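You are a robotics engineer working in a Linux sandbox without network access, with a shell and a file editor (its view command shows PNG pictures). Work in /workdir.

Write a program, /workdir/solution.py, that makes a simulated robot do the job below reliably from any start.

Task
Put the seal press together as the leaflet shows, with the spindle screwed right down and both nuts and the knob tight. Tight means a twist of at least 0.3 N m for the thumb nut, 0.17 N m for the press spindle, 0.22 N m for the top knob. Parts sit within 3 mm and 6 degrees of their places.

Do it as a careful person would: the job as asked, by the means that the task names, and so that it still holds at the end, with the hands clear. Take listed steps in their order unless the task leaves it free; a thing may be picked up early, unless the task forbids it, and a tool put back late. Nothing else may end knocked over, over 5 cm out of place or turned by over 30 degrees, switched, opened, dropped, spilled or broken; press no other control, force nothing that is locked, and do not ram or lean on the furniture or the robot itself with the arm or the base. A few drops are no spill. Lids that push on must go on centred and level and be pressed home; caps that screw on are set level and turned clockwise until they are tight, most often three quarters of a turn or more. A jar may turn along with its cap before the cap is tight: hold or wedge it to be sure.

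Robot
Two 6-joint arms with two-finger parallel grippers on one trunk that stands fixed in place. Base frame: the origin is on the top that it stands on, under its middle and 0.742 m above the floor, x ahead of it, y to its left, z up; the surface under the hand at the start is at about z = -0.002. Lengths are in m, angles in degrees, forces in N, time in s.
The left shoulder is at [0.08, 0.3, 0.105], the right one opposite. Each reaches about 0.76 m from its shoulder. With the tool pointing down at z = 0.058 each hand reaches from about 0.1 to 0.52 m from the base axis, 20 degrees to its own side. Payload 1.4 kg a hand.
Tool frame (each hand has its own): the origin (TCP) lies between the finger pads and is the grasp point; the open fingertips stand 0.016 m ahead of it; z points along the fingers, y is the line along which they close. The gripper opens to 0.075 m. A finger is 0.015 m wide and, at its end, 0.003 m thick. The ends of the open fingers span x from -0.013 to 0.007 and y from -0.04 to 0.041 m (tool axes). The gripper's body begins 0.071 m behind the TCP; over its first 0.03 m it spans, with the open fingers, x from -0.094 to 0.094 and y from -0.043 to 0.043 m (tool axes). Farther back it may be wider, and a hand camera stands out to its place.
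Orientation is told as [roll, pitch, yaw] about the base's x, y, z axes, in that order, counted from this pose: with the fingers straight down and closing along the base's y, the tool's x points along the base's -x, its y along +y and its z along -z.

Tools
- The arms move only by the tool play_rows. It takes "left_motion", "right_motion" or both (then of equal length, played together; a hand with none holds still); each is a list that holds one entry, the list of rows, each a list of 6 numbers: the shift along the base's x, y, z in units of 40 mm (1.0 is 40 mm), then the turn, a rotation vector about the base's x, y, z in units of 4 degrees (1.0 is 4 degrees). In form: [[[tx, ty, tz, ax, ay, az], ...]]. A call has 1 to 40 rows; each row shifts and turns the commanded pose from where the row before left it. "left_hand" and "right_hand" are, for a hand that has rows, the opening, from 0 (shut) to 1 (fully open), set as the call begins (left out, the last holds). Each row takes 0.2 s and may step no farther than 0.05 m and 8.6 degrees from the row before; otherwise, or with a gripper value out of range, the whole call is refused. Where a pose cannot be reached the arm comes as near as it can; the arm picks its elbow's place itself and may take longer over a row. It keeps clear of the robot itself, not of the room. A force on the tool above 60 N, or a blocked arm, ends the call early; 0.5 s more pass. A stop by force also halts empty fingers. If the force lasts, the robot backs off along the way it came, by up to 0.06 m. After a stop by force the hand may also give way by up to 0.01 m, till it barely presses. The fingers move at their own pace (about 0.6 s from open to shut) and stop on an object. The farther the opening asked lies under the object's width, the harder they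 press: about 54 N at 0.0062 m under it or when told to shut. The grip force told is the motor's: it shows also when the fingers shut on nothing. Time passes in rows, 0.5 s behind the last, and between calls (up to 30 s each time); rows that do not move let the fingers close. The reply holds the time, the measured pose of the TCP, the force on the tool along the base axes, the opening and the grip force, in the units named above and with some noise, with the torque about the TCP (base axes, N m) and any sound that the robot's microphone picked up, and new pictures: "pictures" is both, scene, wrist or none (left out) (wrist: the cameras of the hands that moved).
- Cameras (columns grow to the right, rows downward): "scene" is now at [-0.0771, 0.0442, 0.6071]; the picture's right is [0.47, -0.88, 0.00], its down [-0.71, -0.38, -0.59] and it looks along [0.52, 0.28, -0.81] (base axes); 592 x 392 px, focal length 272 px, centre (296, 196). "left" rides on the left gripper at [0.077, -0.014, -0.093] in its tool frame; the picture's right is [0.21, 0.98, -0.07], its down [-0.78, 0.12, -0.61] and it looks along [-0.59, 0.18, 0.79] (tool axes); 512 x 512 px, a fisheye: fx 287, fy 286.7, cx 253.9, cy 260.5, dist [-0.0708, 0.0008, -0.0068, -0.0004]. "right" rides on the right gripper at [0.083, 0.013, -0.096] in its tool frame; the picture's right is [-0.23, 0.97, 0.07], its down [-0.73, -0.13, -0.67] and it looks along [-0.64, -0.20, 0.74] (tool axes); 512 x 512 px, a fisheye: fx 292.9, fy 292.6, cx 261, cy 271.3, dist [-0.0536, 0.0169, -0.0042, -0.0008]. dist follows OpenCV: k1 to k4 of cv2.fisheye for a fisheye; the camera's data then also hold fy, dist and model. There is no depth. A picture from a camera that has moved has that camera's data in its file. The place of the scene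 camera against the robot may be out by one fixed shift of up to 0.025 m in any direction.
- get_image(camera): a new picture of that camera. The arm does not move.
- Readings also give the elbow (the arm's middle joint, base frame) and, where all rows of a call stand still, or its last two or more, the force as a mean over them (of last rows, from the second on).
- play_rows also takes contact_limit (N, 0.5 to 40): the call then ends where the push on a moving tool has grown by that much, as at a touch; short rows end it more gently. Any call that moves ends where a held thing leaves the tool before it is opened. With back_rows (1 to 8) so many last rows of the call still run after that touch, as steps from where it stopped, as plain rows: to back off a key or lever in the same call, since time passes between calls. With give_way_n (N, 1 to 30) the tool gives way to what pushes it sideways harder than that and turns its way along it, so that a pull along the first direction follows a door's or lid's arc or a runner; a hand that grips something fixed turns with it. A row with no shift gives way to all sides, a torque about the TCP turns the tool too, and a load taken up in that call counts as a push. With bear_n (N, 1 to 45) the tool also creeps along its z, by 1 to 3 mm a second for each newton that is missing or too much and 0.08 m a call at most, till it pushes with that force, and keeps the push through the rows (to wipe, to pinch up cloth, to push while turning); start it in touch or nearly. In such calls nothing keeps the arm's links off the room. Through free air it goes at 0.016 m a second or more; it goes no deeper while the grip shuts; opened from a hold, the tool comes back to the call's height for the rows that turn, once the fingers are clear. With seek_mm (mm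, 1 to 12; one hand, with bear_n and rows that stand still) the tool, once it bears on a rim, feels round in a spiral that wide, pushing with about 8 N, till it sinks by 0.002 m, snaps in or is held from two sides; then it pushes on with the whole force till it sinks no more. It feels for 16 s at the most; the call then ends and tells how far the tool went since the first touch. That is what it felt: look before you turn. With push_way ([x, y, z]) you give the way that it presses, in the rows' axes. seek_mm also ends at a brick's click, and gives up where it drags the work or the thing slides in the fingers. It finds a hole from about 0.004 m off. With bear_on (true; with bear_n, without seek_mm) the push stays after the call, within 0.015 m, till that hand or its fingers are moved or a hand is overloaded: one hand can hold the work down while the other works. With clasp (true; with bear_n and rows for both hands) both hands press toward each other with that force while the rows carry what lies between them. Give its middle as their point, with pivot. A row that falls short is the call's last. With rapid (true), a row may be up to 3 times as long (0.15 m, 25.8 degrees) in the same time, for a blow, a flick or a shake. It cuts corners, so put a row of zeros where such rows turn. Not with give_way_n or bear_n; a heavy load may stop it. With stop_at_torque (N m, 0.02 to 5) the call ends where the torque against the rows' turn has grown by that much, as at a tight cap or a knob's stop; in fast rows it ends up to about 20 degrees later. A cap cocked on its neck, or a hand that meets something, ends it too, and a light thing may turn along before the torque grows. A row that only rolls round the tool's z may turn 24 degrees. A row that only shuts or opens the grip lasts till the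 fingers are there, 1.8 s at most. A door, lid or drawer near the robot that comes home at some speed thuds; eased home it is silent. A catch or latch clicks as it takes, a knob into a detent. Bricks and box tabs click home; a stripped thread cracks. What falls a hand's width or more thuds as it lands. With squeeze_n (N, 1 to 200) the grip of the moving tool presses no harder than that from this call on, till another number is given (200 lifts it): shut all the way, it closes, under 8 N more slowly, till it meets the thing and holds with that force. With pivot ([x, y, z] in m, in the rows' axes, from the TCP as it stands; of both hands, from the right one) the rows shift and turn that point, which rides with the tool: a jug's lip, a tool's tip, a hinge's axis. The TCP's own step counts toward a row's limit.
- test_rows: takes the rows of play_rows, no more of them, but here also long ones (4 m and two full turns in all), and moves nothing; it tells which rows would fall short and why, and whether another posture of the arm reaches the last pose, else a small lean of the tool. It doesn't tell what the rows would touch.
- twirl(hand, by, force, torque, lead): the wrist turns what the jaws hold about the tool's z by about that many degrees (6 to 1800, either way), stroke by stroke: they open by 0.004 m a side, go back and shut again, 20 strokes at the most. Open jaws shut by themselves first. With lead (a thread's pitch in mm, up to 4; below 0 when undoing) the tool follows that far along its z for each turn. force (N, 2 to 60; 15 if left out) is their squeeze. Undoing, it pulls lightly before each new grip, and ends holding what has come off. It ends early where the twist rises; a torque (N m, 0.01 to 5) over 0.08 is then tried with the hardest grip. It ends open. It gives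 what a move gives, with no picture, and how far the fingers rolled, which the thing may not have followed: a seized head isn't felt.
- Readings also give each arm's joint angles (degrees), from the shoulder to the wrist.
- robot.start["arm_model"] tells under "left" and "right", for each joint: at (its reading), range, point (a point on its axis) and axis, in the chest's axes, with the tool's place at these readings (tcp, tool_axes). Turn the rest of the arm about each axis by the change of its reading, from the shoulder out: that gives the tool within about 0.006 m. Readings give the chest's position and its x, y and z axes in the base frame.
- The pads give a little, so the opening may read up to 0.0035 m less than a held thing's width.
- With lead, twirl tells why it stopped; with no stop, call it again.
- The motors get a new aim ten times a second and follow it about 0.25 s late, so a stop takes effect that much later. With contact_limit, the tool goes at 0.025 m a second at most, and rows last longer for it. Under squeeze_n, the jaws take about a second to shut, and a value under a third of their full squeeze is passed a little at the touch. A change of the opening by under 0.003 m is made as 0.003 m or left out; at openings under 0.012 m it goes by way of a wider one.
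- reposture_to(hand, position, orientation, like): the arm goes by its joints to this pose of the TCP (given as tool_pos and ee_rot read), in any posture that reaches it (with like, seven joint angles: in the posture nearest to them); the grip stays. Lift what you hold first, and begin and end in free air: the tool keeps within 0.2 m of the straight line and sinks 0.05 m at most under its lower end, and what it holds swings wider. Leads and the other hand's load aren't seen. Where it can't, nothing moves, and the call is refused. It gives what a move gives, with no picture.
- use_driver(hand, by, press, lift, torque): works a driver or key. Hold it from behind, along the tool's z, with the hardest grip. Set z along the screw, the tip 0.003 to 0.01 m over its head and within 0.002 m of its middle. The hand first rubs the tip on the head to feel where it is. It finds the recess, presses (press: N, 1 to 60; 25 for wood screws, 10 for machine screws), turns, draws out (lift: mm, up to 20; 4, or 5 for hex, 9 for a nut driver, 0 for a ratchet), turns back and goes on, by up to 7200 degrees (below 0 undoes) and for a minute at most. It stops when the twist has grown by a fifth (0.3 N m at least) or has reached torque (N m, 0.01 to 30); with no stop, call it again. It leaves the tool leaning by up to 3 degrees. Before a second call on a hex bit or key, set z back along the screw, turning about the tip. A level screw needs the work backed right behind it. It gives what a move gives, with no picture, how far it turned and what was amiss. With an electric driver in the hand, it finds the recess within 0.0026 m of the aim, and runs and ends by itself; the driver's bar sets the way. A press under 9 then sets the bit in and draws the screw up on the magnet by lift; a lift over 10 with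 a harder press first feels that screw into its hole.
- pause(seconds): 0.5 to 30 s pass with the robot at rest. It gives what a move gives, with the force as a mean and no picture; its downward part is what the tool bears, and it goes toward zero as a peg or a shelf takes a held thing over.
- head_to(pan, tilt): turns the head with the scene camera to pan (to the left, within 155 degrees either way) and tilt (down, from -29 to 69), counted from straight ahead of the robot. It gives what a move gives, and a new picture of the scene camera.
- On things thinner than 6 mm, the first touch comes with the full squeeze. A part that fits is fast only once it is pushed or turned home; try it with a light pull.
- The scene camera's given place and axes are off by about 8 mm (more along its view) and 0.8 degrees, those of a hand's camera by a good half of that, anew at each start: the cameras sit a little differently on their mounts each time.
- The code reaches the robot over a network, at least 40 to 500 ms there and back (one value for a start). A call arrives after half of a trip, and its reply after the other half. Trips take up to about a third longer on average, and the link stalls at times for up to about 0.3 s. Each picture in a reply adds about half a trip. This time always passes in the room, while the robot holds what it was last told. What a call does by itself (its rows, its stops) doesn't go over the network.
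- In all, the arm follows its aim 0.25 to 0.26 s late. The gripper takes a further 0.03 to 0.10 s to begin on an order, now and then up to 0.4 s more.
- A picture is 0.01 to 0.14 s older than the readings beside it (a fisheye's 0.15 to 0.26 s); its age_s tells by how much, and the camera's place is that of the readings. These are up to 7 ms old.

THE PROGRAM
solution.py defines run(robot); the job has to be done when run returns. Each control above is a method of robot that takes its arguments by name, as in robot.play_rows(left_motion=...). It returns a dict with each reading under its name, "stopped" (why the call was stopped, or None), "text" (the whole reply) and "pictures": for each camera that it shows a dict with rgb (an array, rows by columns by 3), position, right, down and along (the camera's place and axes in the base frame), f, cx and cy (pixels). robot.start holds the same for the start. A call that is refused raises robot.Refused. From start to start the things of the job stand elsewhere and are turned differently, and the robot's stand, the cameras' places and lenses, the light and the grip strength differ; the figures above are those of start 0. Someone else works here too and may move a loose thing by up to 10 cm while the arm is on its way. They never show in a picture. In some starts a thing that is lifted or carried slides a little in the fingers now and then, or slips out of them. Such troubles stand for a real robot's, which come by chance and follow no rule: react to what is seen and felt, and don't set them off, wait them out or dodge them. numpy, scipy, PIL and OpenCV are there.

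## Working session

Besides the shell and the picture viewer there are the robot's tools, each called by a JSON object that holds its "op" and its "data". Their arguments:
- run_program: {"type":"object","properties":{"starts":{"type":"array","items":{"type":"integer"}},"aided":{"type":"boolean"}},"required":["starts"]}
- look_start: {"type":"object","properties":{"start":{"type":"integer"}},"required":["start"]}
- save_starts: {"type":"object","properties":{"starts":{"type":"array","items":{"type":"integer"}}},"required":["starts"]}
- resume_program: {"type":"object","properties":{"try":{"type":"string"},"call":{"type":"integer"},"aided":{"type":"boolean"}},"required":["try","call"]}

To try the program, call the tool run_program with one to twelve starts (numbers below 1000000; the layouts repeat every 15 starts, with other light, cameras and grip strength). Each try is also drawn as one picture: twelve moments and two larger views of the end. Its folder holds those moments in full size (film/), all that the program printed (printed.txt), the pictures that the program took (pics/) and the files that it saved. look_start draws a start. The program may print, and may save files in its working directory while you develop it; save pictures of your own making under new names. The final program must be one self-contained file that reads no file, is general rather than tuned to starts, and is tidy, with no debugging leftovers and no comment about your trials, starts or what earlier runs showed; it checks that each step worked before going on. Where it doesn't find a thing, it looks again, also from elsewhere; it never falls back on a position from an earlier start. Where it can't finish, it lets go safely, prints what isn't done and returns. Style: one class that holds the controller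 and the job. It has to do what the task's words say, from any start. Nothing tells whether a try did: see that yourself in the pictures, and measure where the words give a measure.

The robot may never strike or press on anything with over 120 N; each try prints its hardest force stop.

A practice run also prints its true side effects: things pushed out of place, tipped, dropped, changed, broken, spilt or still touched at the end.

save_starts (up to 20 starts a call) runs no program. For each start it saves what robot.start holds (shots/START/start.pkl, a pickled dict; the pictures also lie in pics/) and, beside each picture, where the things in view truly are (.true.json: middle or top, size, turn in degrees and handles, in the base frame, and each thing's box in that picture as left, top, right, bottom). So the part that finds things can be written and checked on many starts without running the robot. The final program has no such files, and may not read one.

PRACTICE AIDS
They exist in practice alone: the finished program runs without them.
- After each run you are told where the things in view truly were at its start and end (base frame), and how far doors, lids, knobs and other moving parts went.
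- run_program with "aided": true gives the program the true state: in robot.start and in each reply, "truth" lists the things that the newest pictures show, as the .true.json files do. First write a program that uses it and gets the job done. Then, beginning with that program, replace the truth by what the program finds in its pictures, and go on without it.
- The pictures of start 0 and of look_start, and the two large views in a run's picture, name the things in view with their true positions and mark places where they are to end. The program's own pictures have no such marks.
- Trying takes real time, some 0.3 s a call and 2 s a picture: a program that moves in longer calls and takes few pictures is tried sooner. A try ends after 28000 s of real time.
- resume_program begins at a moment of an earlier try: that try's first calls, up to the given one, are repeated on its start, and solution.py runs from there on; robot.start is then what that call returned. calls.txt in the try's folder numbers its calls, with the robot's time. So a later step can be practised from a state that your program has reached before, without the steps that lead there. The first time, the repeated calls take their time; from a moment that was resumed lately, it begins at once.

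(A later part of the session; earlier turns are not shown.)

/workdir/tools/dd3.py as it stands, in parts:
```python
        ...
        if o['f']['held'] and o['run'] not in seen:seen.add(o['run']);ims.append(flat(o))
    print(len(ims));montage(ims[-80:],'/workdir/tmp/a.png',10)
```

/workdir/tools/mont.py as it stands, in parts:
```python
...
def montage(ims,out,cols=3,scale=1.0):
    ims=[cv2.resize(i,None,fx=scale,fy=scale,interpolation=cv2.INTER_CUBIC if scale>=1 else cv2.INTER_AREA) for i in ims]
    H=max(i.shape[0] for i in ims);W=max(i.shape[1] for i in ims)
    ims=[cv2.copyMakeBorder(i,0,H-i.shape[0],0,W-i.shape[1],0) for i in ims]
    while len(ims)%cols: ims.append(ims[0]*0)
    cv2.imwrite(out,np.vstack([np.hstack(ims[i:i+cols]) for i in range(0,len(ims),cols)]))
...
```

{"op": "run_program", "data": {"starts": [163,164,165,166,167,168,170,171,172,173,174,175]}}

```text
start 163: the program ran to its end; ended at 1482 s after 836 calls; force stops 0; side effects: none; picture: runs/051_start163/film.png
truly, at the start (base frame, m): counter die middle [0.11, 0.085, 0.006], turned -139.0 degrees; spring sleeve middle [0.07, -0.089, 0.014], turned 166.0 degrees; spring sleeve middle [0.486, -0.433, 0.014], turned 65.0 degrees; die plate middle [0.497, -0.27, 0.014], turned -88.0 degrees; press bridge middle [0.316, 0.217, 0.008], turned -145.0 degrees; fly arm middle [0.421, -0.078, 0.011], turned 57.0 degrees; thumb nut middle [0.262, -0.279, 0.005], turned -168.0 degrees; thumb nut middle [0.33, -0.388, 0.005], turned -103.0 degrees; press spindle middle [0.412, -0.215, 0.013], turned 3.0 degrees; top knob middle [0.204, -0.08, 0.011], turned -142.0 degrees; spindle block middle [0.348, -0.308, 0.015], turned 36.0 degrees; leaflet middle [0.654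, -0.142, 0.133], turned -85.0 degrees
truly, at the end (base frame, m): counter die middle [0.298, -0.118, 0.022], turned 161.0 degrees; spring sleeve middle [0.303, -0.18, 0.036], turned 115.0 degrees; spring sleeve middle [0.292, -0.056, 0.036], turned -145.0 degrees; die plate middle [0.298, -0.118, 0.056], turned -85.0 degrees; press bridge middle [0.298, -0.118, 0.092], turned -84.0 degrees; fly arm middle [0.297, -0.118, 0.138], turned 29.0 degrees; thumb nut middle [0.303, -0.179, 0.107], turned -30.0 degrees; thumb nut middle [0.292, -0.056, 0.107], turned 79.0 degrees; press spindle middle [0.298, -0.118, 0.108], turned 120.0 degrees; top knob middle [0.298, -0.118, 0.148], turned 54.0 degrees; spindle block middle [0.348, -0.308, 0.015], turned 36.0 degrees
The seal press is put together.

start 164: the program ran to its end; ended at 1593 s after 952 calls; force stops 0; side effects: none; picture: runs/051_start164/film.png
truly, at the start (base frame, m): counter die middle [0.171, 0.14, 0.003], turned -99.0 degrees; spring sleeve middle [0.386, -0.004, 0.011], turned 90.0 degrees; spring sleeve middle [0.069, -0.088, 0.011], turned -91.0 degrees; die plate middle [0.555, 0.245, 0.011], turned -116.0 degrees; press bridge middle [0.404, 0.475, 0.005], turned 44.0 degrees; fly arm middle [0.221, -0.136, 0.007], turned -145.0 degrees; thumb nut middle [0.475, 0.094, 0.002], turned -92.0 degrees; thumb nut middle [0.07, 0.127, 0.002], turned -120.0 degrees; press spindle middle [0.282, 0.036, 0.01], turned -58.0 degrees; top knob middle [0.412, 0.295, 0.008], turned -52.0 degrees; leaflet middle [0.543, -0.081, 0.134], turned -139.0 degrees; spindle block middle [0.185, 0.001, 0.011], turned -92.0 degrees
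truly, at the end (base frame, m): counter die middle [0.311, 0.152, 0.019], turned -52.0 degrees; spring sleeve middle [0.265, 0.111, 0.033], turned 46.0 degrees; spring sleeve middle [0.357, 0.193, 0.033], turned 50.0 degrees; die plate middle [0.311, 0.151, 0.053], turned 41.0 degrees; press bridge middle [0.311, 0.151, 0.089], turned 42.0 degrees; fly arm middle [0.311, 0.151, 0.134], turned -50.0 degrees; thumb nut middle [0.264, 0.111, 0.104], turned 115.0 degrees; thumb nut middle [0.358, 0.193, 0.104], turned 123.0 degrees; press spindle middle [0.311, 0.151, 0.105], turned -139.0 degrees; top knob middle [0.311, 0.151, 0.145], turned 135.0 degrees; spindle block middle [0.185, 0.001, 0.011], turned -92.0 degrees
The seal press is put together.

start 165: the program ran to its end; ended at 1370 s after 756 calls; force stops 0; side effects: none; picture: runs/051_start165/film.png
truly, at the start (base frame, m): counter die middle [0.233, 0.085, 0.006], turned -48.0 degrees; spring sleeve middle [0.654, 0.193, 0.014], turned -17.0 degrees; spring sleeve middle [0.098, -0.004, 0.014], turned 104.0 degrees; die plate middle [0.244, 0.224, 0.014], turned 58.0 degrees; press bridge middle [0.612, 0.515, 0.008], turned 173.0 degrees; fly arm middle [0.314, -0.038, 0.01], turned -122.0 degrees; thumb nut middle [0.473, 0.364, 0.005], turned 141.0 degrees; thumb nut middle [0.06, 0.137, 0.005], turned 29.0 degrees; press spindle middle [0.186, 0.02, 0.034], turned -139.0 degrees; top knob middle [0.415, 0.289, 0.011], turned 62.0 degrees; spindle block middle [0.186, 0.02, 0.014], turned -150.0 degrees; leaflet middle [0.685, 0.015, 0.139], turned -132.0 degrees
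truly, at the end (base frame, m): counter die middle [0.371, 0.166, 0.021], turned -49.0 degrees; spring sleeve middle [0.33, 0.125, 0.034], turned -32.0 degrees; spring sleeve middle [0.411, 0.206, 0.034], turned 168.0 degrees; die plate middle [0.37, 0.166, 0.052], turned 44.0 degrees; press bridge middle [0.371, 0.166, 0.086], turned -136.0 degrees; fly arm middle [0.371, 0.167, 0.128], turned 3.0 degrees; thumb nut middle [0.33, 0.126, 0.1], turned 163.0 degrees; thumb nut middle [0.412, 0.206, 0.1], turned -40.0 degrees; press spindle middle [0.371, 0.166, 0.1], turned -88.0 degrees; top knob middle [0.371, 0.166, 0.138], turned -65.0 degrees; spindle block middle [0.186, 0.018, 0.014], turned -150.0 degrees
The seal press is put together.

start 166: the program ran to its end; ended at 1882 s after 1027 calls; force stops 0; side effects: none; picture: runs/051_start166/film.png
truly, at the start (base frame, m): counter die middle [0.079, 0.157, 0.009], turned 40.0 degrees; spring sleeve middle [0.565, -0.179, 0.017], turned 21.0 degrees; spring sleeve middle [0.189, -0.006, 0.017], turned 43.0 degrees; die plate middle [0.686, -0.294, 0.017], turned 41.0 degrees; press bridge middle [0.246, 0.065, 0.011], turned -41.0 degrees; fly arm middle [0.318, -0.29, 0.013], turned -78.0 degrees; thumb nut middle [0.469, -0.275, 0.008], turned -36.0 degrees; thumb nut middle [0.516, -0.345, 0.008], turned -39.0 degrees; press spindle middle [0.518, -0.103, 0.016], turned -153.0 degrees; top knob middle [0.198, -0.162, 0.014], turned -78.0 degrees; spindle block middle [0.556, -0.268, 0.018], turned -26.0 degrees; leaflet middle [0.59, 0.079, 0.141], turned -45.0 degrees
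truly, at the end (base frame, m): counter die middle [0.386, -0.165, 0.026], turned -30.0 degrees; spring sleeve middle [0.433, -0.209, 0.041], turned 35.0 degrees; spring sleeve middle [0.338, -0.12, 0.041], turned 117.0 degrees; die plate middle [0.387, -0.164, 0.062], turned -43.0 degrees; press bridge middle [0.385, -0.164, 0.1], turned 137.0 degrees; fly arm middle [0.384, -0.164, 0.149], turned -7.0 degrees; thumb nut middle [0.434, -0.209, 0.116], turned -176.0 degrees; thumb nut middle [0.338, -0.119, 0.116], turned -27.0 degrees; press spindle middle [0.385, -0.164, 0.117], turned 84.0 degrees; top knob middle [0.385, -0.164, 0.16], turned -152.0 degrees; spindle block middle [0.556, -0.268, 0.018], turned -26.0 degrees
Trouble: the right arm met something.
Trouble: the right arm met something.
The seal press is put together.

start 167: the program ran to its end; ended at 1470 s after 759 calls; force stops 0; side effects: none; picture: runs/051_start167/film.png
truly, at the start (base frame, m): counter die middle [0.285, -0.45, 0.0], turned -60.0 degrees; spring sleeve middle [0.129, 0.124, 0.008], turned 12.0 degrees; spring sleeve middle [0.202, -0.15, 0.008], turned 24.0 degrees; die plate middle [0.205, 0.199, 0.008], turned -66.0 degrees; press bridge middle [0.407, 0.152, 0.002], turned 68.0 degrees; fly arm middle [0.435, -0.304, 0.004], turned -74.0 degrees; thumb nut middle [0.182, -0.206, -0.001], turned -84.0 degrees; thumb nut middle [0.217, -0.393, -0.001], turned -99.0 degrees; press spindle middle [0.275, -0.291, 0.006], turned 162.0 degrees; top knob middle [0.329, -0.026, 0.005], turned 150.0 degrees; spindle block middle [0.322, -0.36, 0.008], turned -39.0 degrees; leaflet middle [0.59, -0.272, 0.126], turned -86.0 degrees
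truly, at the end (base frame, m): counter die middle [0.28, -0.163, 0.016], turned 1.0 degrees; spring sleeve middle [0.28, -0.103, 0.029], turned -7.0 degrees; spring sleeve middle [0.281, -0.224, 0.029], turned -62.0 degrees; die plate middle [0.281, -0.163, 0.049], turned -90.0 degrees; press bridge middle [0.281, -0.162, 0.084], turned 90.0 degrees; fly arm middle [0.281, -0.162, 0.128], turned 7.0 degrees; thumb nut middle [0.281, -0.223, 0.098], turned 33.0 degrees; thumb nut middle [0.281, -0.102, 0.098], turned 171.0 degrees; press spindle middle [0.281, -0.162, 0.099], turned -84.0 degrees; top knob middle [0.281, -0.162, 0.138], turned 173.0 degrees; spindle block middle [0.322, -0.36, 0.008], turned -39.0 degrees; leaflet middle [0.59, -0.272, 0.126], turned -86.0 degrees
Trouble: the right arm stopped in row 5 (right hand): the held thing left the tool; the commanded pose is now the measured one.
Trouble: the right arm stopped in row 4 (right hand): the held thing left the tool; the commanded pose is now the measured one.
The seal press is put together.

start 168: the program ran to its end; ended at 1345 s after 800 calls; force stops 0; side effects: none; picture: runs/051_start168/film.png
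truly, at the start (base frame, m): counter die middle [0.211, -0.237, 0.007], turned -135.0 degrees; spring sleeve middle [0.346, -0.497, 0.015], turned 87.0 degrees; spring sleeve middle [0.163, 0.009, 0.015], turned -61.0 degrees; die plate middle [0.43, -0.106, 0.015], turned -154.0 degrees; press bridge middle [0.222, 0.254, 0.009], turned -57.0 degrees; fly arm middle [0.49, -0.261, 0.011], turned -96.0 degrees; thumb nut middle [0.314, 0.162, 0.006], turned -79.0 degrees; press spindle middle [0.326, -0.385, 0.013], turned 143.0 degrees; top knob middle [0.086, 0.015, 0.012], turned 138.0 degrees; spindle block middle [0.37, -0.282, 0.015], turned -81.0 degrees; leaflet middle [0.622, -0.007, 0.122], turned -84.0 degrees
truly, at the end (base frame, m): counter die middle [0.311, -0.097, 0.023], turned -104.0 degrees; spring sleeve middle [0.315, -0.161, 0.038], turned 171.0 degrees; die plate middle [0.31, -0.097, 0.058], turned -84.0 degrees; press bridge middle [0.311, -0.096, 0.096], turned -85.0 degrees; fly arm middle [0.31, -0.096, 0.143], turned -113.0 degrees; thumb nut middle [0.316, -0.161, 0.111], turned 97.0 degrees; thumb nut middle [0.304, -0.033, 0.111], turned -175.0 degrees; press spindle middle [0.311, -0.096, 0.112], turned 157.0 degrees; top knob middle [0.311, -0.096, 0.153], turned -131.0 degrees; spindle block middle [0.37, -0.282, 0.015], turned -81.0 degrees
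The seal press is put together.

start 170: the program ran to its end; ended at 1773 s after 990 calls; force stops 0; side effects: none; picture: runs/051_start170/film.png
truly, at the start (base frame, m): counter die middle [0.387, -0.062, 0.003], turned 96.0 degrees; spring sleeve middle [0.611, -0.351, 0.011], turned 87.0 degrees; spring sleeve middle [0.348, 0.103, 0.011], turned 4.0 degrees; die plate middle [0.212, -0.172, 0.011], turned -55.0 degrees; press bridge middle [0.235, 0.207, 0.005], turned 44.0 degrees; fly arm middle [0.516, -0.134, 0.008], turned -43.0 degrees; thumb nut middle [0.408, -0.155, 0.002], turned -49.0 degrees; thumb nut middle [0.353, -0.292, 0.002], turned -6.0 degrees; press spindle middle [0.446, -0.263, 0.033], turned 62.0 degrees; top knob middle [0.239, 0.016, 0.008], turned 142.0 degrees; spindle block middle [0.446, -0.263, 0.012], turned -39.0 degrees; leaflet middle [0.54, 0.13, 0.121], turned -52.0 degrees
truly, at the end (base frame, m): counter die middle [0.31, -0.131, 0.019], turned 99.0 degrees; spring sleeve middle [0.272, -0.083, 0.033], turned 153.0 degrees; spring sleeve middle [0.349, -0.179, 0.033], turned 85.0 degrees; die plate middle [0.311, -0.13, 0.053], turned 128.0 degrees; press bridge middle [0.311, -0.131, 0.088], turned -51.0 degrees; fly arm middle [0.311, -0.131, 0.133], turned -13.0 degrees; thumb nut middle [0.349, -0.178, 0.103], turned -98.0 degrees; thumb nut middle [0.272, -0.083, 0.103], turned 31.0 degrees; press spindle middle [0.311, -0.131, 0.104], turned 76.0 degrees; top knob middle [0.311, -0.131, 0.144], turned 94.0 degrees; spindle block middle [0.45, -0.263, 0.012], turned -39.0 degrees
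Trouble: the sleeve is not in the fingers.
The seal press is put together.

start 171: the program ran to its end; ended at 1404 s after 719 calls; force stops 0; side effects: none; picture: runs/051_start171/film.png
truly, at the start (base frame, m): counter die middle [0.391, 0.502, 0.002], turned -108.0 degrees; spring sleeve middle [0.128, 0.117, 0.009], turned 46.0 degrees; spring sleeve middle [0.246, -0.142, 0.009], turned 171.0 degrees; die plate middle [0.119, 0.528, 0.009], turned 140.0 degrees; press bridge middle [0.198, 0.405, 0.004], turned 167.0 degrees; fly arm middle [0.37, 0.152, 0.006], turned 125.0 degrees; thumb nut middle [0.132, -0.017, 0.001], turned -54.0 degrees; thumb nut middle [0.246, 0.011, 0.001], turned 98.0 degrees; press spindle middle [0.325, -0.035, 0.03], turned -30.0 degrees; top knob middle [0.396, 0.306, 0.006], turned 93.0 degrees; leaflet middle [0.599, 0.12, 0.135], turned -88.0 degrees; spindle block middle [0.325, -0.035, 0.01], turned -55.0 degrees
truly, at the end (base frame, m): counter die middle [0.262, 0.191, 0.017], turned -151.0 degrees; spring sleeve middle [0.262, 0.251, 0.03], turned 124.0 degrees; die plate middle [0.263, 0.192, 0.049], turned -91.0 degrees; press bridge middle [0.263, 0.192, 0.084], turned 90.0 degrees; fly arm middle [0.263, 0.192, 0.127], turned -163.0 degrees; thumb nut middle [0.263, 0.251, 0.098], turned 115.0 degrees; thumb nut middle [0.262, 0.133, 0.098], turned -124.0 degrees; press spindle middle [0.263, 0.192, 0.099], turned -75.0 degrees; top knob middle [0.263, 0.192, 0.137], turned -179.0 degrees; spindle block middle [0.328, -0.038, 0.01], turned -54.0 degrees
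Trouble: the bridge is not in the fingers.
The seal press is put together.

start 172: the program ran to its end; ended at 1657 s after 989 calls; force stops 0; side effects: none; picture: runs/051_start172/film.png
truly, at the start (base frame, m): counter die middle [0.469, -0.339, 0.007], turned -168.0 degrees; spring sleeve middle [0.114, -0.125, 0.015], turned 160.0 degrees; spring sleeve middle [0.714, -0.287, 0.015], turned -159.0 degrees; die plate middle [0.148, 0.004, 0.015], turned -56.0 degrees; press bridge middle [0.224, 0.128, 0.009], turned -61.0 degrees; fly arm middle [0.27, -0.292, 0.011], turned -52.0 degrees; thumb nut middle [0.295, -0.194, 0.006], turned -138.0 degrees; thumb nut middle [0.449, -0.117, 0.006], turned 138.0 degrees; press spindle middle [0.537, -0.175, 0.014], turned -16.0 degrees; top knob middle [0.324, -0.031, 0.012], turned 123.0 degrees; spindle block middle [0.505, -0.255, 0.016], turned -47.0 degrees; leaflet middle [0.62, 0.058, 0.126], turned -46.0 degrees
truly, at the end (base frame, m): counter die middle [0.338, -0.141, 0.023], turned -101.0 degrees; spring sleeve middle [0.386, -0.183, 0.038], turned 116.0 degrees; spring sleeve middle [0.293, -0.097, 0.038], turned -176.0 degrees; die plate middle [0.339, -0.14, 0.058], turned 137.0 degrees; press bridge middle [0.339, -0.141, 0.095], turned 137.0 degrees; fly arm middle [0.339, -0.141, 0.141], turned 43.0 degrees; thumb nut middle [0.385, -0.183, 0.11], turned -116.0 degrees; thumb nut middle [0.292, -0.098, 0.11], turned -128.0 degrees; press spindle middle [0.339, -0.141, 0.111], turned -46.0 degrees; top knob middle [0.339, -0.141, 0.152], turned 74.0 degrees; spindle block middle [0.505, -0.255, 0.016], turned -47.0 degrees
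Trouble: the sleeve is not where it was.
The seal press is put together.

start 173: the program ran to its end; ended at 1444 s after 823 calls; force stops 0; side effects: none; picture: runs/051_start173/film.png
truly, at the start (base frame, m): counter die middle [0.62, -0.306, -0.001], turned 92.0 degrees; spring sleeve middle [0.172, -0.124, 0.007], turned -172.0 degrees; spring sleeve middle [0.237, 0.183, 0.007], turned -78.0 degrees; die plate middle [0.255, 0.071, 0.007], turned 94.0 degrees; press bridge middle [0.412, -0.039, 0.001], turned 21.0 degrees; fly arm middle [0.64, -0.176, 0.003], turned 127.0 degrees; thumb nut middle [0.36, -0.267, -0.002], turned 170.0 degrees; thumb nut middle [0.333, -0.333, -0.002], turned 118.0 degrees; press spindle middle [0.487, -0.093, 0.027], turned 66.0 degrees; top knob middle [0.252, -0.24, 0.004], turned 144.0 degrees; spindle block middle [0.487, -0.093, 0.007], turned -25.0 degrees; leaflet middle [0.581, 0.097, 0.123], turned -42.0 degrees
truly, at the end (base frame, m): counter die middle [0.315, -0.12, 0.014], turned 125.0 degrees; spring sleeve middle [0.356, -0.16, 0.027], turned 126.0 degrees; spring sleeve middle [0.275, -0.08, 0.027], turned -107.0 degrees; die plate middle [0.315, -0.12, 0.045], turned -45.0 degrees; press bridge middle [0.316, -0.121, 0.079], turned -45.0 degrees; fly arm middle [0.316, -0.121, 0.121], turned 168.0 degrees; thumb nut middle [0.356, -0.161, 0.093], turned 132.0 degrees; thumb nut middle [0.274, -0.08, 0.093], turned 119.0 degrees; press spindle middle [0.316, -0.121, 0.093], turned 168.0 degrees; top knob middle [0.316, -0.121, 0.131], turned 89.0 degrees
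The seal press is put together.

start 174: the program ran to its end; ended at 1417 s after 855 calls; force stops 0; side effects: none; picture: runs/051_start174/film.png
truly, at the start (base frame, m): counter die middle [0.137, 0.217, 0.001], turned -115.0 degrees; spring sleeve middle [0.322, 0.116, 0.009], turned -2.0 degrees; spring sleeve middle [0.178, -0.019, 0.009], turned 123.0 degrees; die plate middle [0.363, 0.521, 0.009], turned -5.0 degrees; press bridge middle [0.672, 0.302, 0.003], turned 101.0 degrees; fly arm middle [0.181, 0.356, 0.006], turned -49.0 degrees; thumb nut middle [0.297, 0.418, 0.0], turned 141.0 degrees; thumb nut middle [0.128, 0.07, 0.0], turned -145.0 degrees; press spindle middle [0.394, 0.113, 0.008], turned 157.0 degrees; top knob middle [0.439, 0.325, 0.006], turned 68.0 degrees; leaflet middle [0.537, 0.022, 0.115], turned -137.0 degrees; spindle block middle [0.209, 0.074, 0.01], turned -145.0 degrees
truly, at the end (base frame, m): counter die middle [0.332, 0.231, 0.017], turned -139.0 degrees; spring sleeve middle [0.287, 0.188, 0.032], turned 9.0 degrees; die plate middle [0.332, 0.231, 0.052], turned 44.0 degrees; press bridge middle [0.332, 0.231, 0.088], turned -137.0 degrees; fly arm middle [0.332, 0.231, 0.135], turned -25.0 degrees; thumb nut middle [0.286, 0.188, 0.104], turned 13.0 degrees; thumb nut middle [0.378, 0.274, 0.104], turned -116.0 degrees; press spindle middle [0.332, 0.231, 0.105], turned -25.0 degrees; top knob middle [0.332, 0.231, 0.145], turned -139.0 degrees; spindle block middle [0.209, 0.074, 0.01], turned -145.0 degrees
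The seal press is put together.

start 175: the program ran to its end; ended at 1641 s after 815 calls; force stops 0; side effects: none; picture: runs/051_start175/film.png
truly, at the start (base frame, m): counter die middle [0.096, 0.003, 0.005], turned -123.0 degrees; spring sleeve middle [0.167, 0.353, 0.013], turned -7.0 degrees; spring sleeve middle [0.654, 0.269, 0.013], turned 40.0 degrees; die plate middle [0.517, 0.397, 0.013], turned 158.0 degrees; press bridge middle [0.4, 0.494, 0.007], turned -173.0 degrees; fly arm middle [0.205, -0.097, 0.009], turned 61.0 degrees; thumb nut middle [0.17, 0.127, 0.004], turned 145.0 degrees; thumb nut middle [0.091, 0.115, 0.004], turned -99.0 degrees; press spindle middle [0.316, 0.027, 0.034], turned -170.0 degrees; top knob middle [0.255, 0.252, 0.01], turned 85.0 degrees; spindle block middle [0.316, 0.027, 0.013], turned -156.0 degrees; leaflet middle [0.596, 0.014, 0.139], turned -135.0 degrees
truly, at the end (base frame, m): counter die middle [0.316, 0.211, 0.021], turned -105.0 degrees; spring sleeve middle [0.273, 0.166, 0.035], turned -117.0 degrees; die plate middle [0.316, 0.21, 0.055], turned -135.0 degrees; press bridge middle [0.316, 0.21, 0.091], turned -135.0 degrees; fly arm middle [0.316, 0.21, 0.136], turned 138.0 degrees; thumb nut middle [0.273, 0.167, 0.106], turned -86.0 degrees; thumb nut middle [0.361, 0.254, 0.106], turned 65.0 degrees; press spindle middle [0.316, 0.21, 0.106], turned 49.0 degrees; top knob middle [0.316, 0.21, 0.147], turned 145.0 degrees; spindle block middle [0.317, 0.025, 0.013], turned -156.0 degrees
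Trouble: the fingers met something at the sleeve.
The seal press is put together.
```

```bash
cd /workdir && ls runs/051_start166 && ls runs/051_start166/film | head -20 && ls runs/051_start166/pics | wc -l && head -5 runs/051_start166/calls.txt | cut -c1-300; for s in 166 167 170 171 172 175; do echo == $s; cat runs/051_start$s/printed.txt | cut -c1-200; grep -nE "stopped|left the tool|thud|blocked" runs/051_start$s/calls.txt | grep -v torque | head -8 | cut -c1-260; done; grep -n "met something" -B22 -A6 src/50_core.py | sed -n 1,70p
```

```text
calls.txt
film
film.png
pics
printed.txt
solution.py
00_0s.png
01_57s.png
02_110s.png
03_178s.png
04_279s.png
05_428s.png
06_660s.png
07_820s.png
08_1018s.png
09_1253s.png
10_1549s.png
11_1882s.png
258
1 2.1 s play_rows
2 4.6 s play_rows
3 6.1 s head_to
4 16.9 s play_rows
5 18.0 s play_rows
== 166
Trouble: the right arm met something.
Trouble: the right arm met something.
The seal press is put together.
== 167
Trouble: the right arm stopped in row 5 (right hand): the held thing left the tool; the commanded pose is now the measured one.
Trouble: the right arm stopped in row 4 (right hand): the held thing left the tool; the commanded pose is now the measured one.
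The seal press is put together.
== 170
Trouble: the sleeve is not in the fingers.
The seal press is put together.
== 171
Trouble: the bridge is not in the fingers.
The seal press is put together.
== 172
Trouble: the sleeve is not where it was.
The seal press is put together.
== 175
Trouble: the fingers met something at the sleeve.
The seal press is put together.
288-            rows += [(row / count).tolist()] * count
289-        if opening is not None:
290-            options[arm.hand + "_hand"] = float(np.clip(opening / FULL_OPENING, 0, 1))
291-        for first in range(0, len(rows), 40):
292-            self.call("play_rows", **{arm.hand + "_motion": [rows[first:first + 40]]}, **options)
293-            if self.reply["stopped"]:
294-                arm.aim = arm.joints
295-                return False
296-        return True
297-
298-    def line(self, arm, goal, stride=0.3):
299-        """Postures along the straight way from the present aim to a pose of the tool."""
300-        start = self.tool(arm, arm.aim)
301-        tools = nudge(start, np.linspace(0, 1, 7)[1:, None] * gap(start, goal))
302-        return spread_rows([arm.aim, *(self.nearest_posture(arm, tool) for tool in tools)], stride)
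303-
304-    def glide(self, arm, path, opening=None, rows=40):
305-        """Follows a path that ought to be free, so many rows at a time. If the hand meets something, it backs off."""
306-        path = np.vstack([arm.aim, path])
307-        for first in range(1, len(path), rows):
308-            stop = None if self.follow(arm, path[first:first + rows], opening) else self.reply["stopped"]
309-            if norm(self.reply[arm.hand + "_force"]) > BLOCKED:
310:                stop = "met something"
311-                self.follow(arm, spread_rows([arm.aim, path[max(norm(path - arm.joints).argmin() - 2, 0)]], 0.4))
312-            if stop:
313-                raise RuntimeError(f"the {arm.hand} arm {stop}")
314-        arm.aim = arm.joints
315-
316-    def close_in(self, arm, goal):
```

View /workdir/runs/051_start166/film.png

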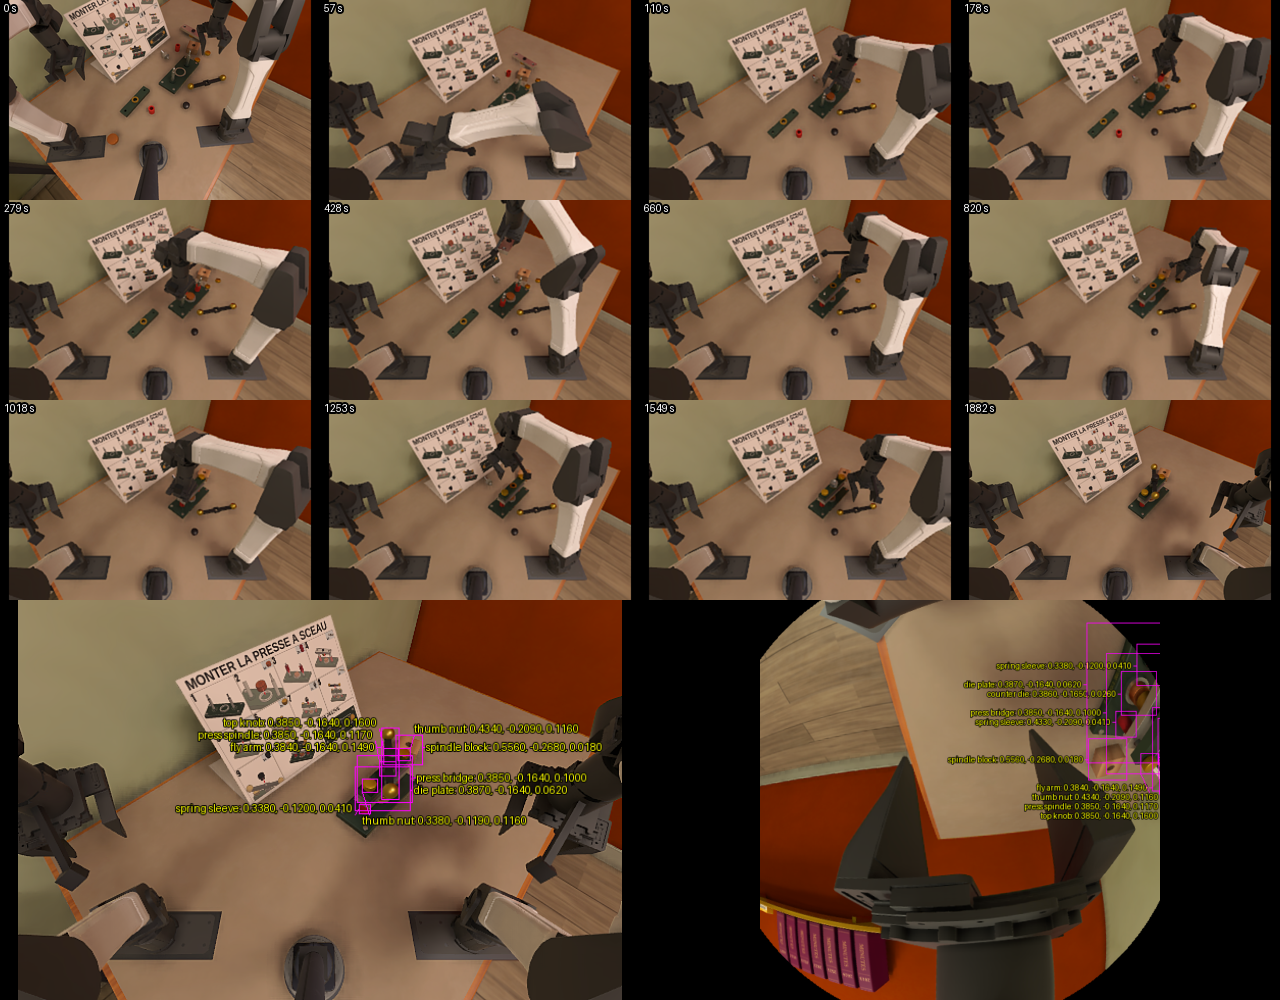

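```bash
cd /workdir && grep -n "^BLOCKED" src/*.py; ls runs/051_start166/pics | grep png | tr '\n' ' ' | cut -c1-2600; cat tools/mont.py; cat runs/051_start166/pics/$(ls runs/051_start166/pics | grep json | sed -n 20p) | cut -c1-600
```

```text
src/40_arm.py:15:BLOCKED = 19  # a force that the joints' friction can't explain
000_left.png 000_right.png 000_scene.png 003_scene.png 006_right.png 009_right.png 011_right.png 014_right.png 016_right.png 019_right.png 024_right.png 027_right.png 034_right.png 037_right.png 039_right.png 042_right.png 059_right.png 061_right.png 064_right.png 067_right.png 069_right.png 080_right.png 083_right.png 090_right.png 1001_right.png 100_right.png 1012_right.png 1014_right.png 1016_right.png 103_right.png 105_right.png 1092_right.png 113_right.png 115_right.png 129_right.png 169_right.png 172_right.png 175_right.png 177_right.png 184_right.png 186_right.png 189_right.png 191_right.png 199_right.png 202_right.png 228_right.png 258_right.png 273_right.png 275_right.png 281_right.png 322_right.png 324_right.png 331_right.png 333_right.png 351_right.png 353_right.png 357_right.png 359_right.png 365_right.png 368_right.png 371_right.png 373_right.png 394_right.png 396_right.png 399_right.png 401_right.png 408_right.png 410_right.png 412_right.png 414_right.png 428_right.png 430_right.png 432_right.png 486_right.png 489_right.png 514_right.png 516_right.png 523_right.png 580_right.png 582_right.png 584_right.png 599_right.png 601_right.png 603_right.png 655_right.png 670_right.png 672_right.png 677_right.png 679_right.png 690_right.png 692_right.png 698_right.png 700_right.png 712_right.png 777_right.png 800_right.png 802_right.png 808_right.png 810_right.png 816_right.png 846_right.png 849_right.png 851_right.png 857_right.png 859_right.png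 861_right.png 878_right.png 880_right.png 882_right.png 933_right.png 935_right.png 938_right.png 940_right.png 942_right.png 944_right.png 947_right.png 949_right.png 955_right.png 957_right.png 959_right.png 961_right.png 968_right.png 970_right.png 983_right.png 986_right.png 989_right.png 991_right.png 997_right.png 999_right.png 
import sys,pickle,cv2,numpy as np
def montage(ims,out,cols=3,scale=1.0):
    ims=[cv2.resize(i,None,fx=scale,fy=scale,interpolation=cv2.INTER_CUBIC if scale>=1 else cv2.INTER_AREA) for i in ims]
    H=max(i.shape[0] for i in ims);W=max(i.shape[1] for i in ims)
    ims=[cv2.copyMakeBorder(i,0,H-i.shape[0],0,W-i.shape[1],0) for i in ims]
    while len(ims)%cols: ims.append(ims[0]*0)
    cv2.imwrite(out,np.vstack([np.hstack(ims[i:i+cols]) for i in range(0,len(ims),cols)]))
if __name__=='__main__':
    L=pickle.load(open(sys.argv[1]+'/log.pkl','rb'));ims=[]
    for i in eval(sys.argv[2]):
        for c,p in L[i][2]['pictures'].items():
            im=np.ascontiguousarray(p['rgb'][...,::-1]);cv2.putText(im,f'{i}{c[0]}',(2,20),0,0.7,(0,255,255),2);ims.append(im)
    montage(ims,sys.argv[3],int(sys.argv[4]),float(sys.argv[5]))
{"position": [0.2975, -0.1245, 0.1692], "right": [0.6306, 0.7341, 0.2519], "down": [0.3351, -0.5503, 0.7648], "along": [0.7, -0.3979, -0.593], "f": 280.9, "cx": 244.7, "cy": 248.0, "fy": 280.6, "dist": [-0.0282, -0.002, -0.0023, -0.0021], "model": "fisheye", "age_s": 0.189}
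```

```bash
cd /workdir && cat > tools/pm.py <<'E'
import sys,glob,os,cv2
from mont import montage
run,lo,hi,cols,sc=sys.argv[1],int(sys.argv[2]),int(sys.argv[3]),int(sys.argv[4]),float(sys.argv[5])
fs=sorted(glob.glob(f'/workdir/runs/{run}/pics/*.png'),key=lambda f:int(os.path.basename(f).split('_')[0]))
ims=[]
for f in fs:
    n=int(os.path.basename(f).split('_')[0])
    if lo<=n<=hi:
        im=cv2.imread(f); im=cv2.resize(im,(512,int(512*im.shape[0]/im.shape[1]))); cv2.putText(im,os.path.basename(f)[:-4],(4,34),0,1.2,(0,255,255),3); ims.append(im)
montage(ims,'/workdir/tmp/a.png',cols,sc); print(len(ims))
E
cd tools && python pm.py 051_start166 165 360 6 0.45; awk '{t=$2; if (NR>1 && t-p>5.5) print $1, t, t-p; p=t}' ../runs/051_start166/calls.txt | head -60 | tr '\n' ';'
```

```text
23
4 16.9 10.8;6 25.2 7.2;16 51.3 6.8;27 72.1 5.7;55 121.5 5.8;142 248.8 6.3;144 255.5 5.6;313 503.5 7.5;324 527.9 9.5;353 576.4 6;364 596.6 6.2;374 616.7 7;394 659.9 6.1;440 784.2 5.6;537 915.3 5.9;574 1012.0 6.1;635 1122.6 5.8;656 1155.9 6.7;720 1242.8 5.8;742 1277.0 7.8;787 1343.1 7;798 1365.3 8.1;833 1438.0 6;841 1464.8 5.7;849 1493.4 7.7;853 1507.0 5.7;857 1521.2 6.5;874 1555.0 5.9;882 1574.1 6.6;923 1641.6 6.1;934 1661.8 5.9;
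```

View /workdir/tmp/a.png

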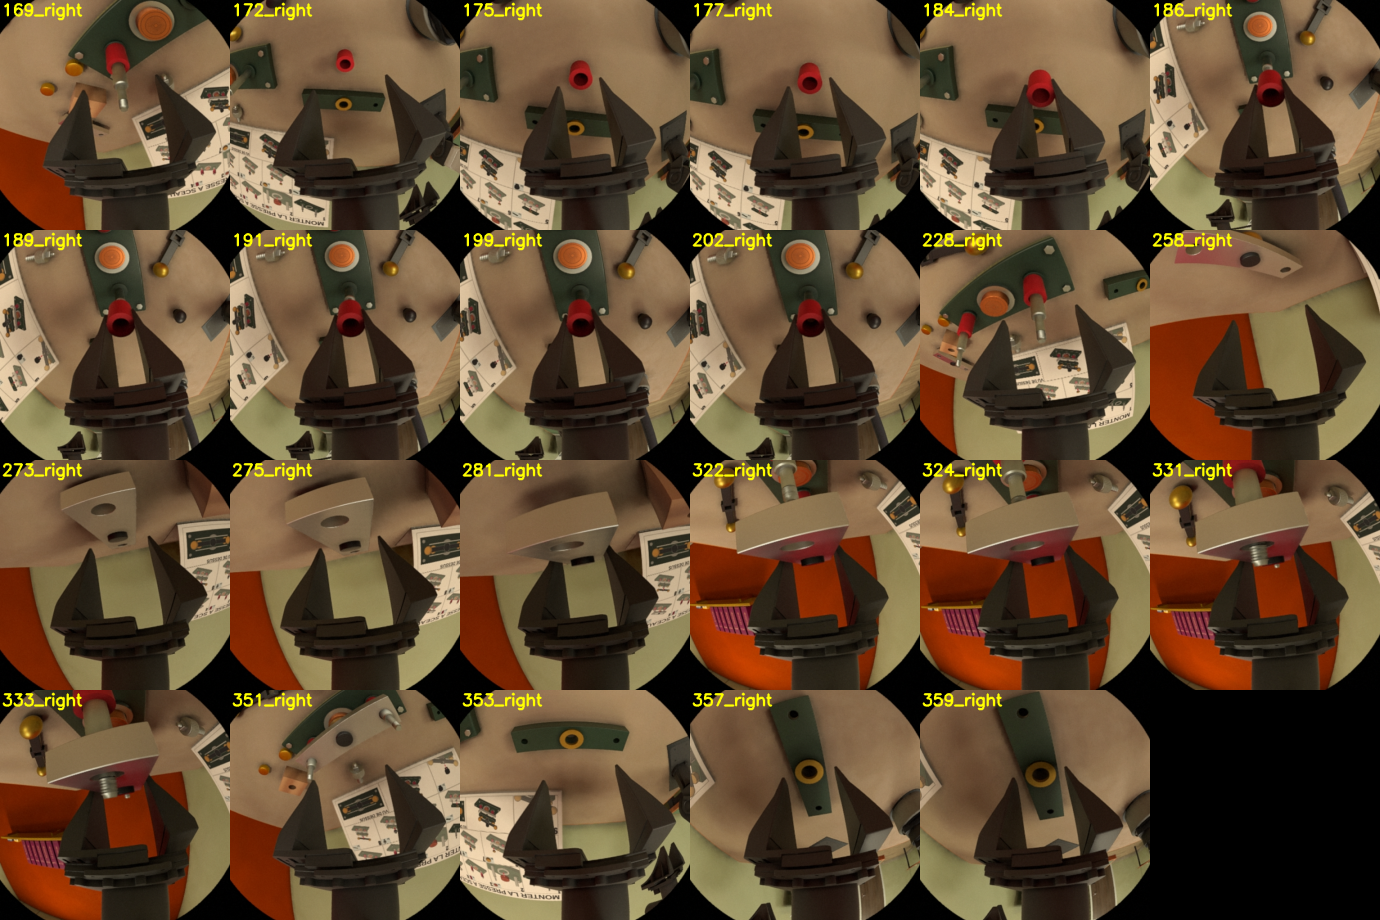

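```bash
cd /workdir/tools && python pm.py 051_start166 360 882 8 0.34
```

```text
51
```

View /workdir/tmp/a.png

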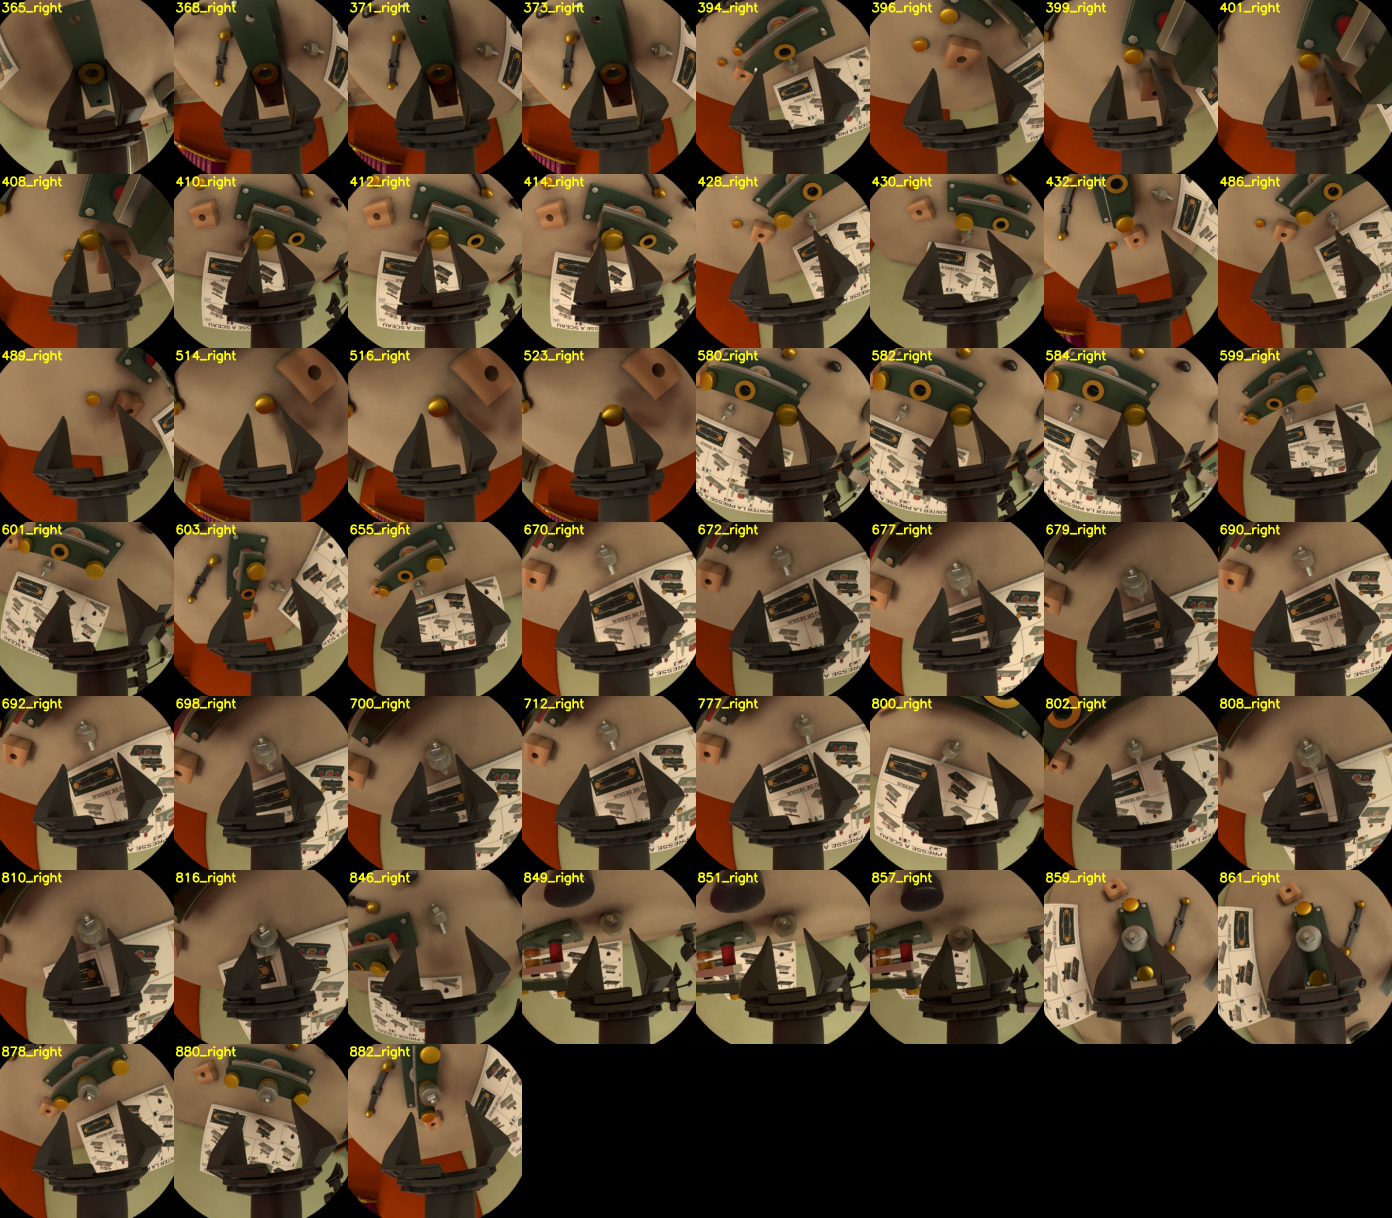

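```bash
cd /workdir/tools && cp ../solution.py ../tmp/final_051.py && rm -rf ../tmp/src_051 && cp -r ../src ../tmp/src_051 && python pm.py 051_start167 15 420 10 0.28
```

```text
67
```

View /workdir/tmp/a.png

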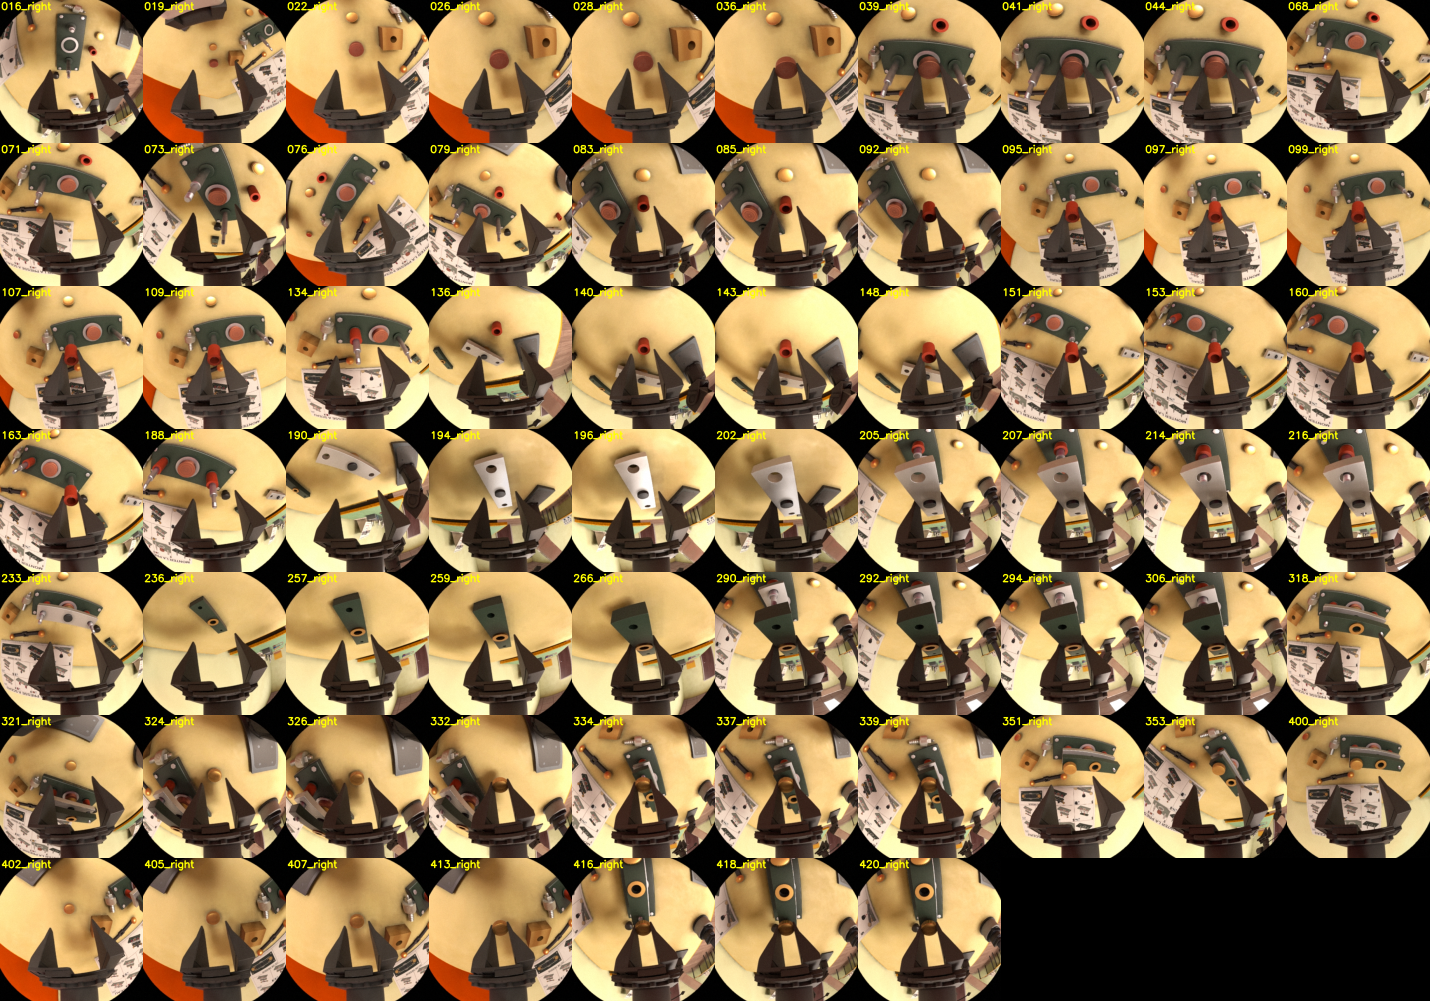

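```bash
cd /workdir/tools && python pm.py 051_start167 421 2000 10 0.28
```

```text
61
```

View /workdir/tmp/a.png

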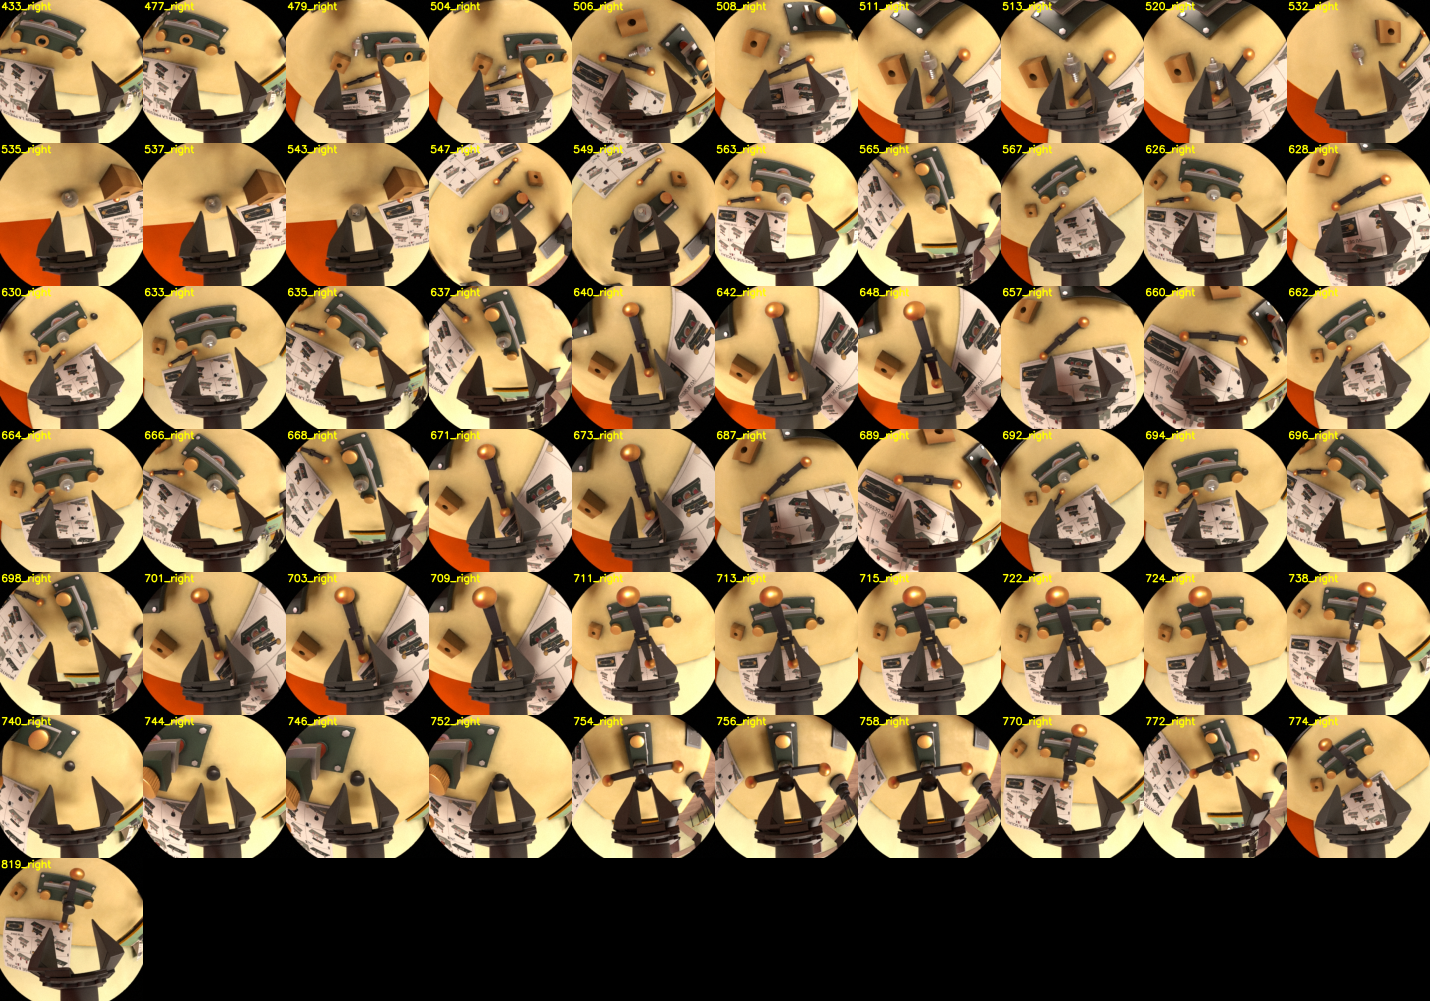

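```bash
cd /workdir/tools && python pm.py 051_start170 50 400 12 0.23 && cp ../tmp/a.png ../tmp/b.png && python pm.py 051_start171 150 380 12 0.23 && cp ../tmp/a.png ../tmp/c.png && python pm.py 051_start175 70 330 12 0.23 && python - <<'E'
import cv2,numpy as np
ims=[cv2.imread(f'/workdir/tmp/{n}.png') for n in 'bca']
cv2.imwrite('/workdir/tmp/a.png',np.vstack([np.vstack([i,np.full((8,i.shape[1],3),255,np.uint8)]) for i in ims]))
E
```

```text
35
31
31
```

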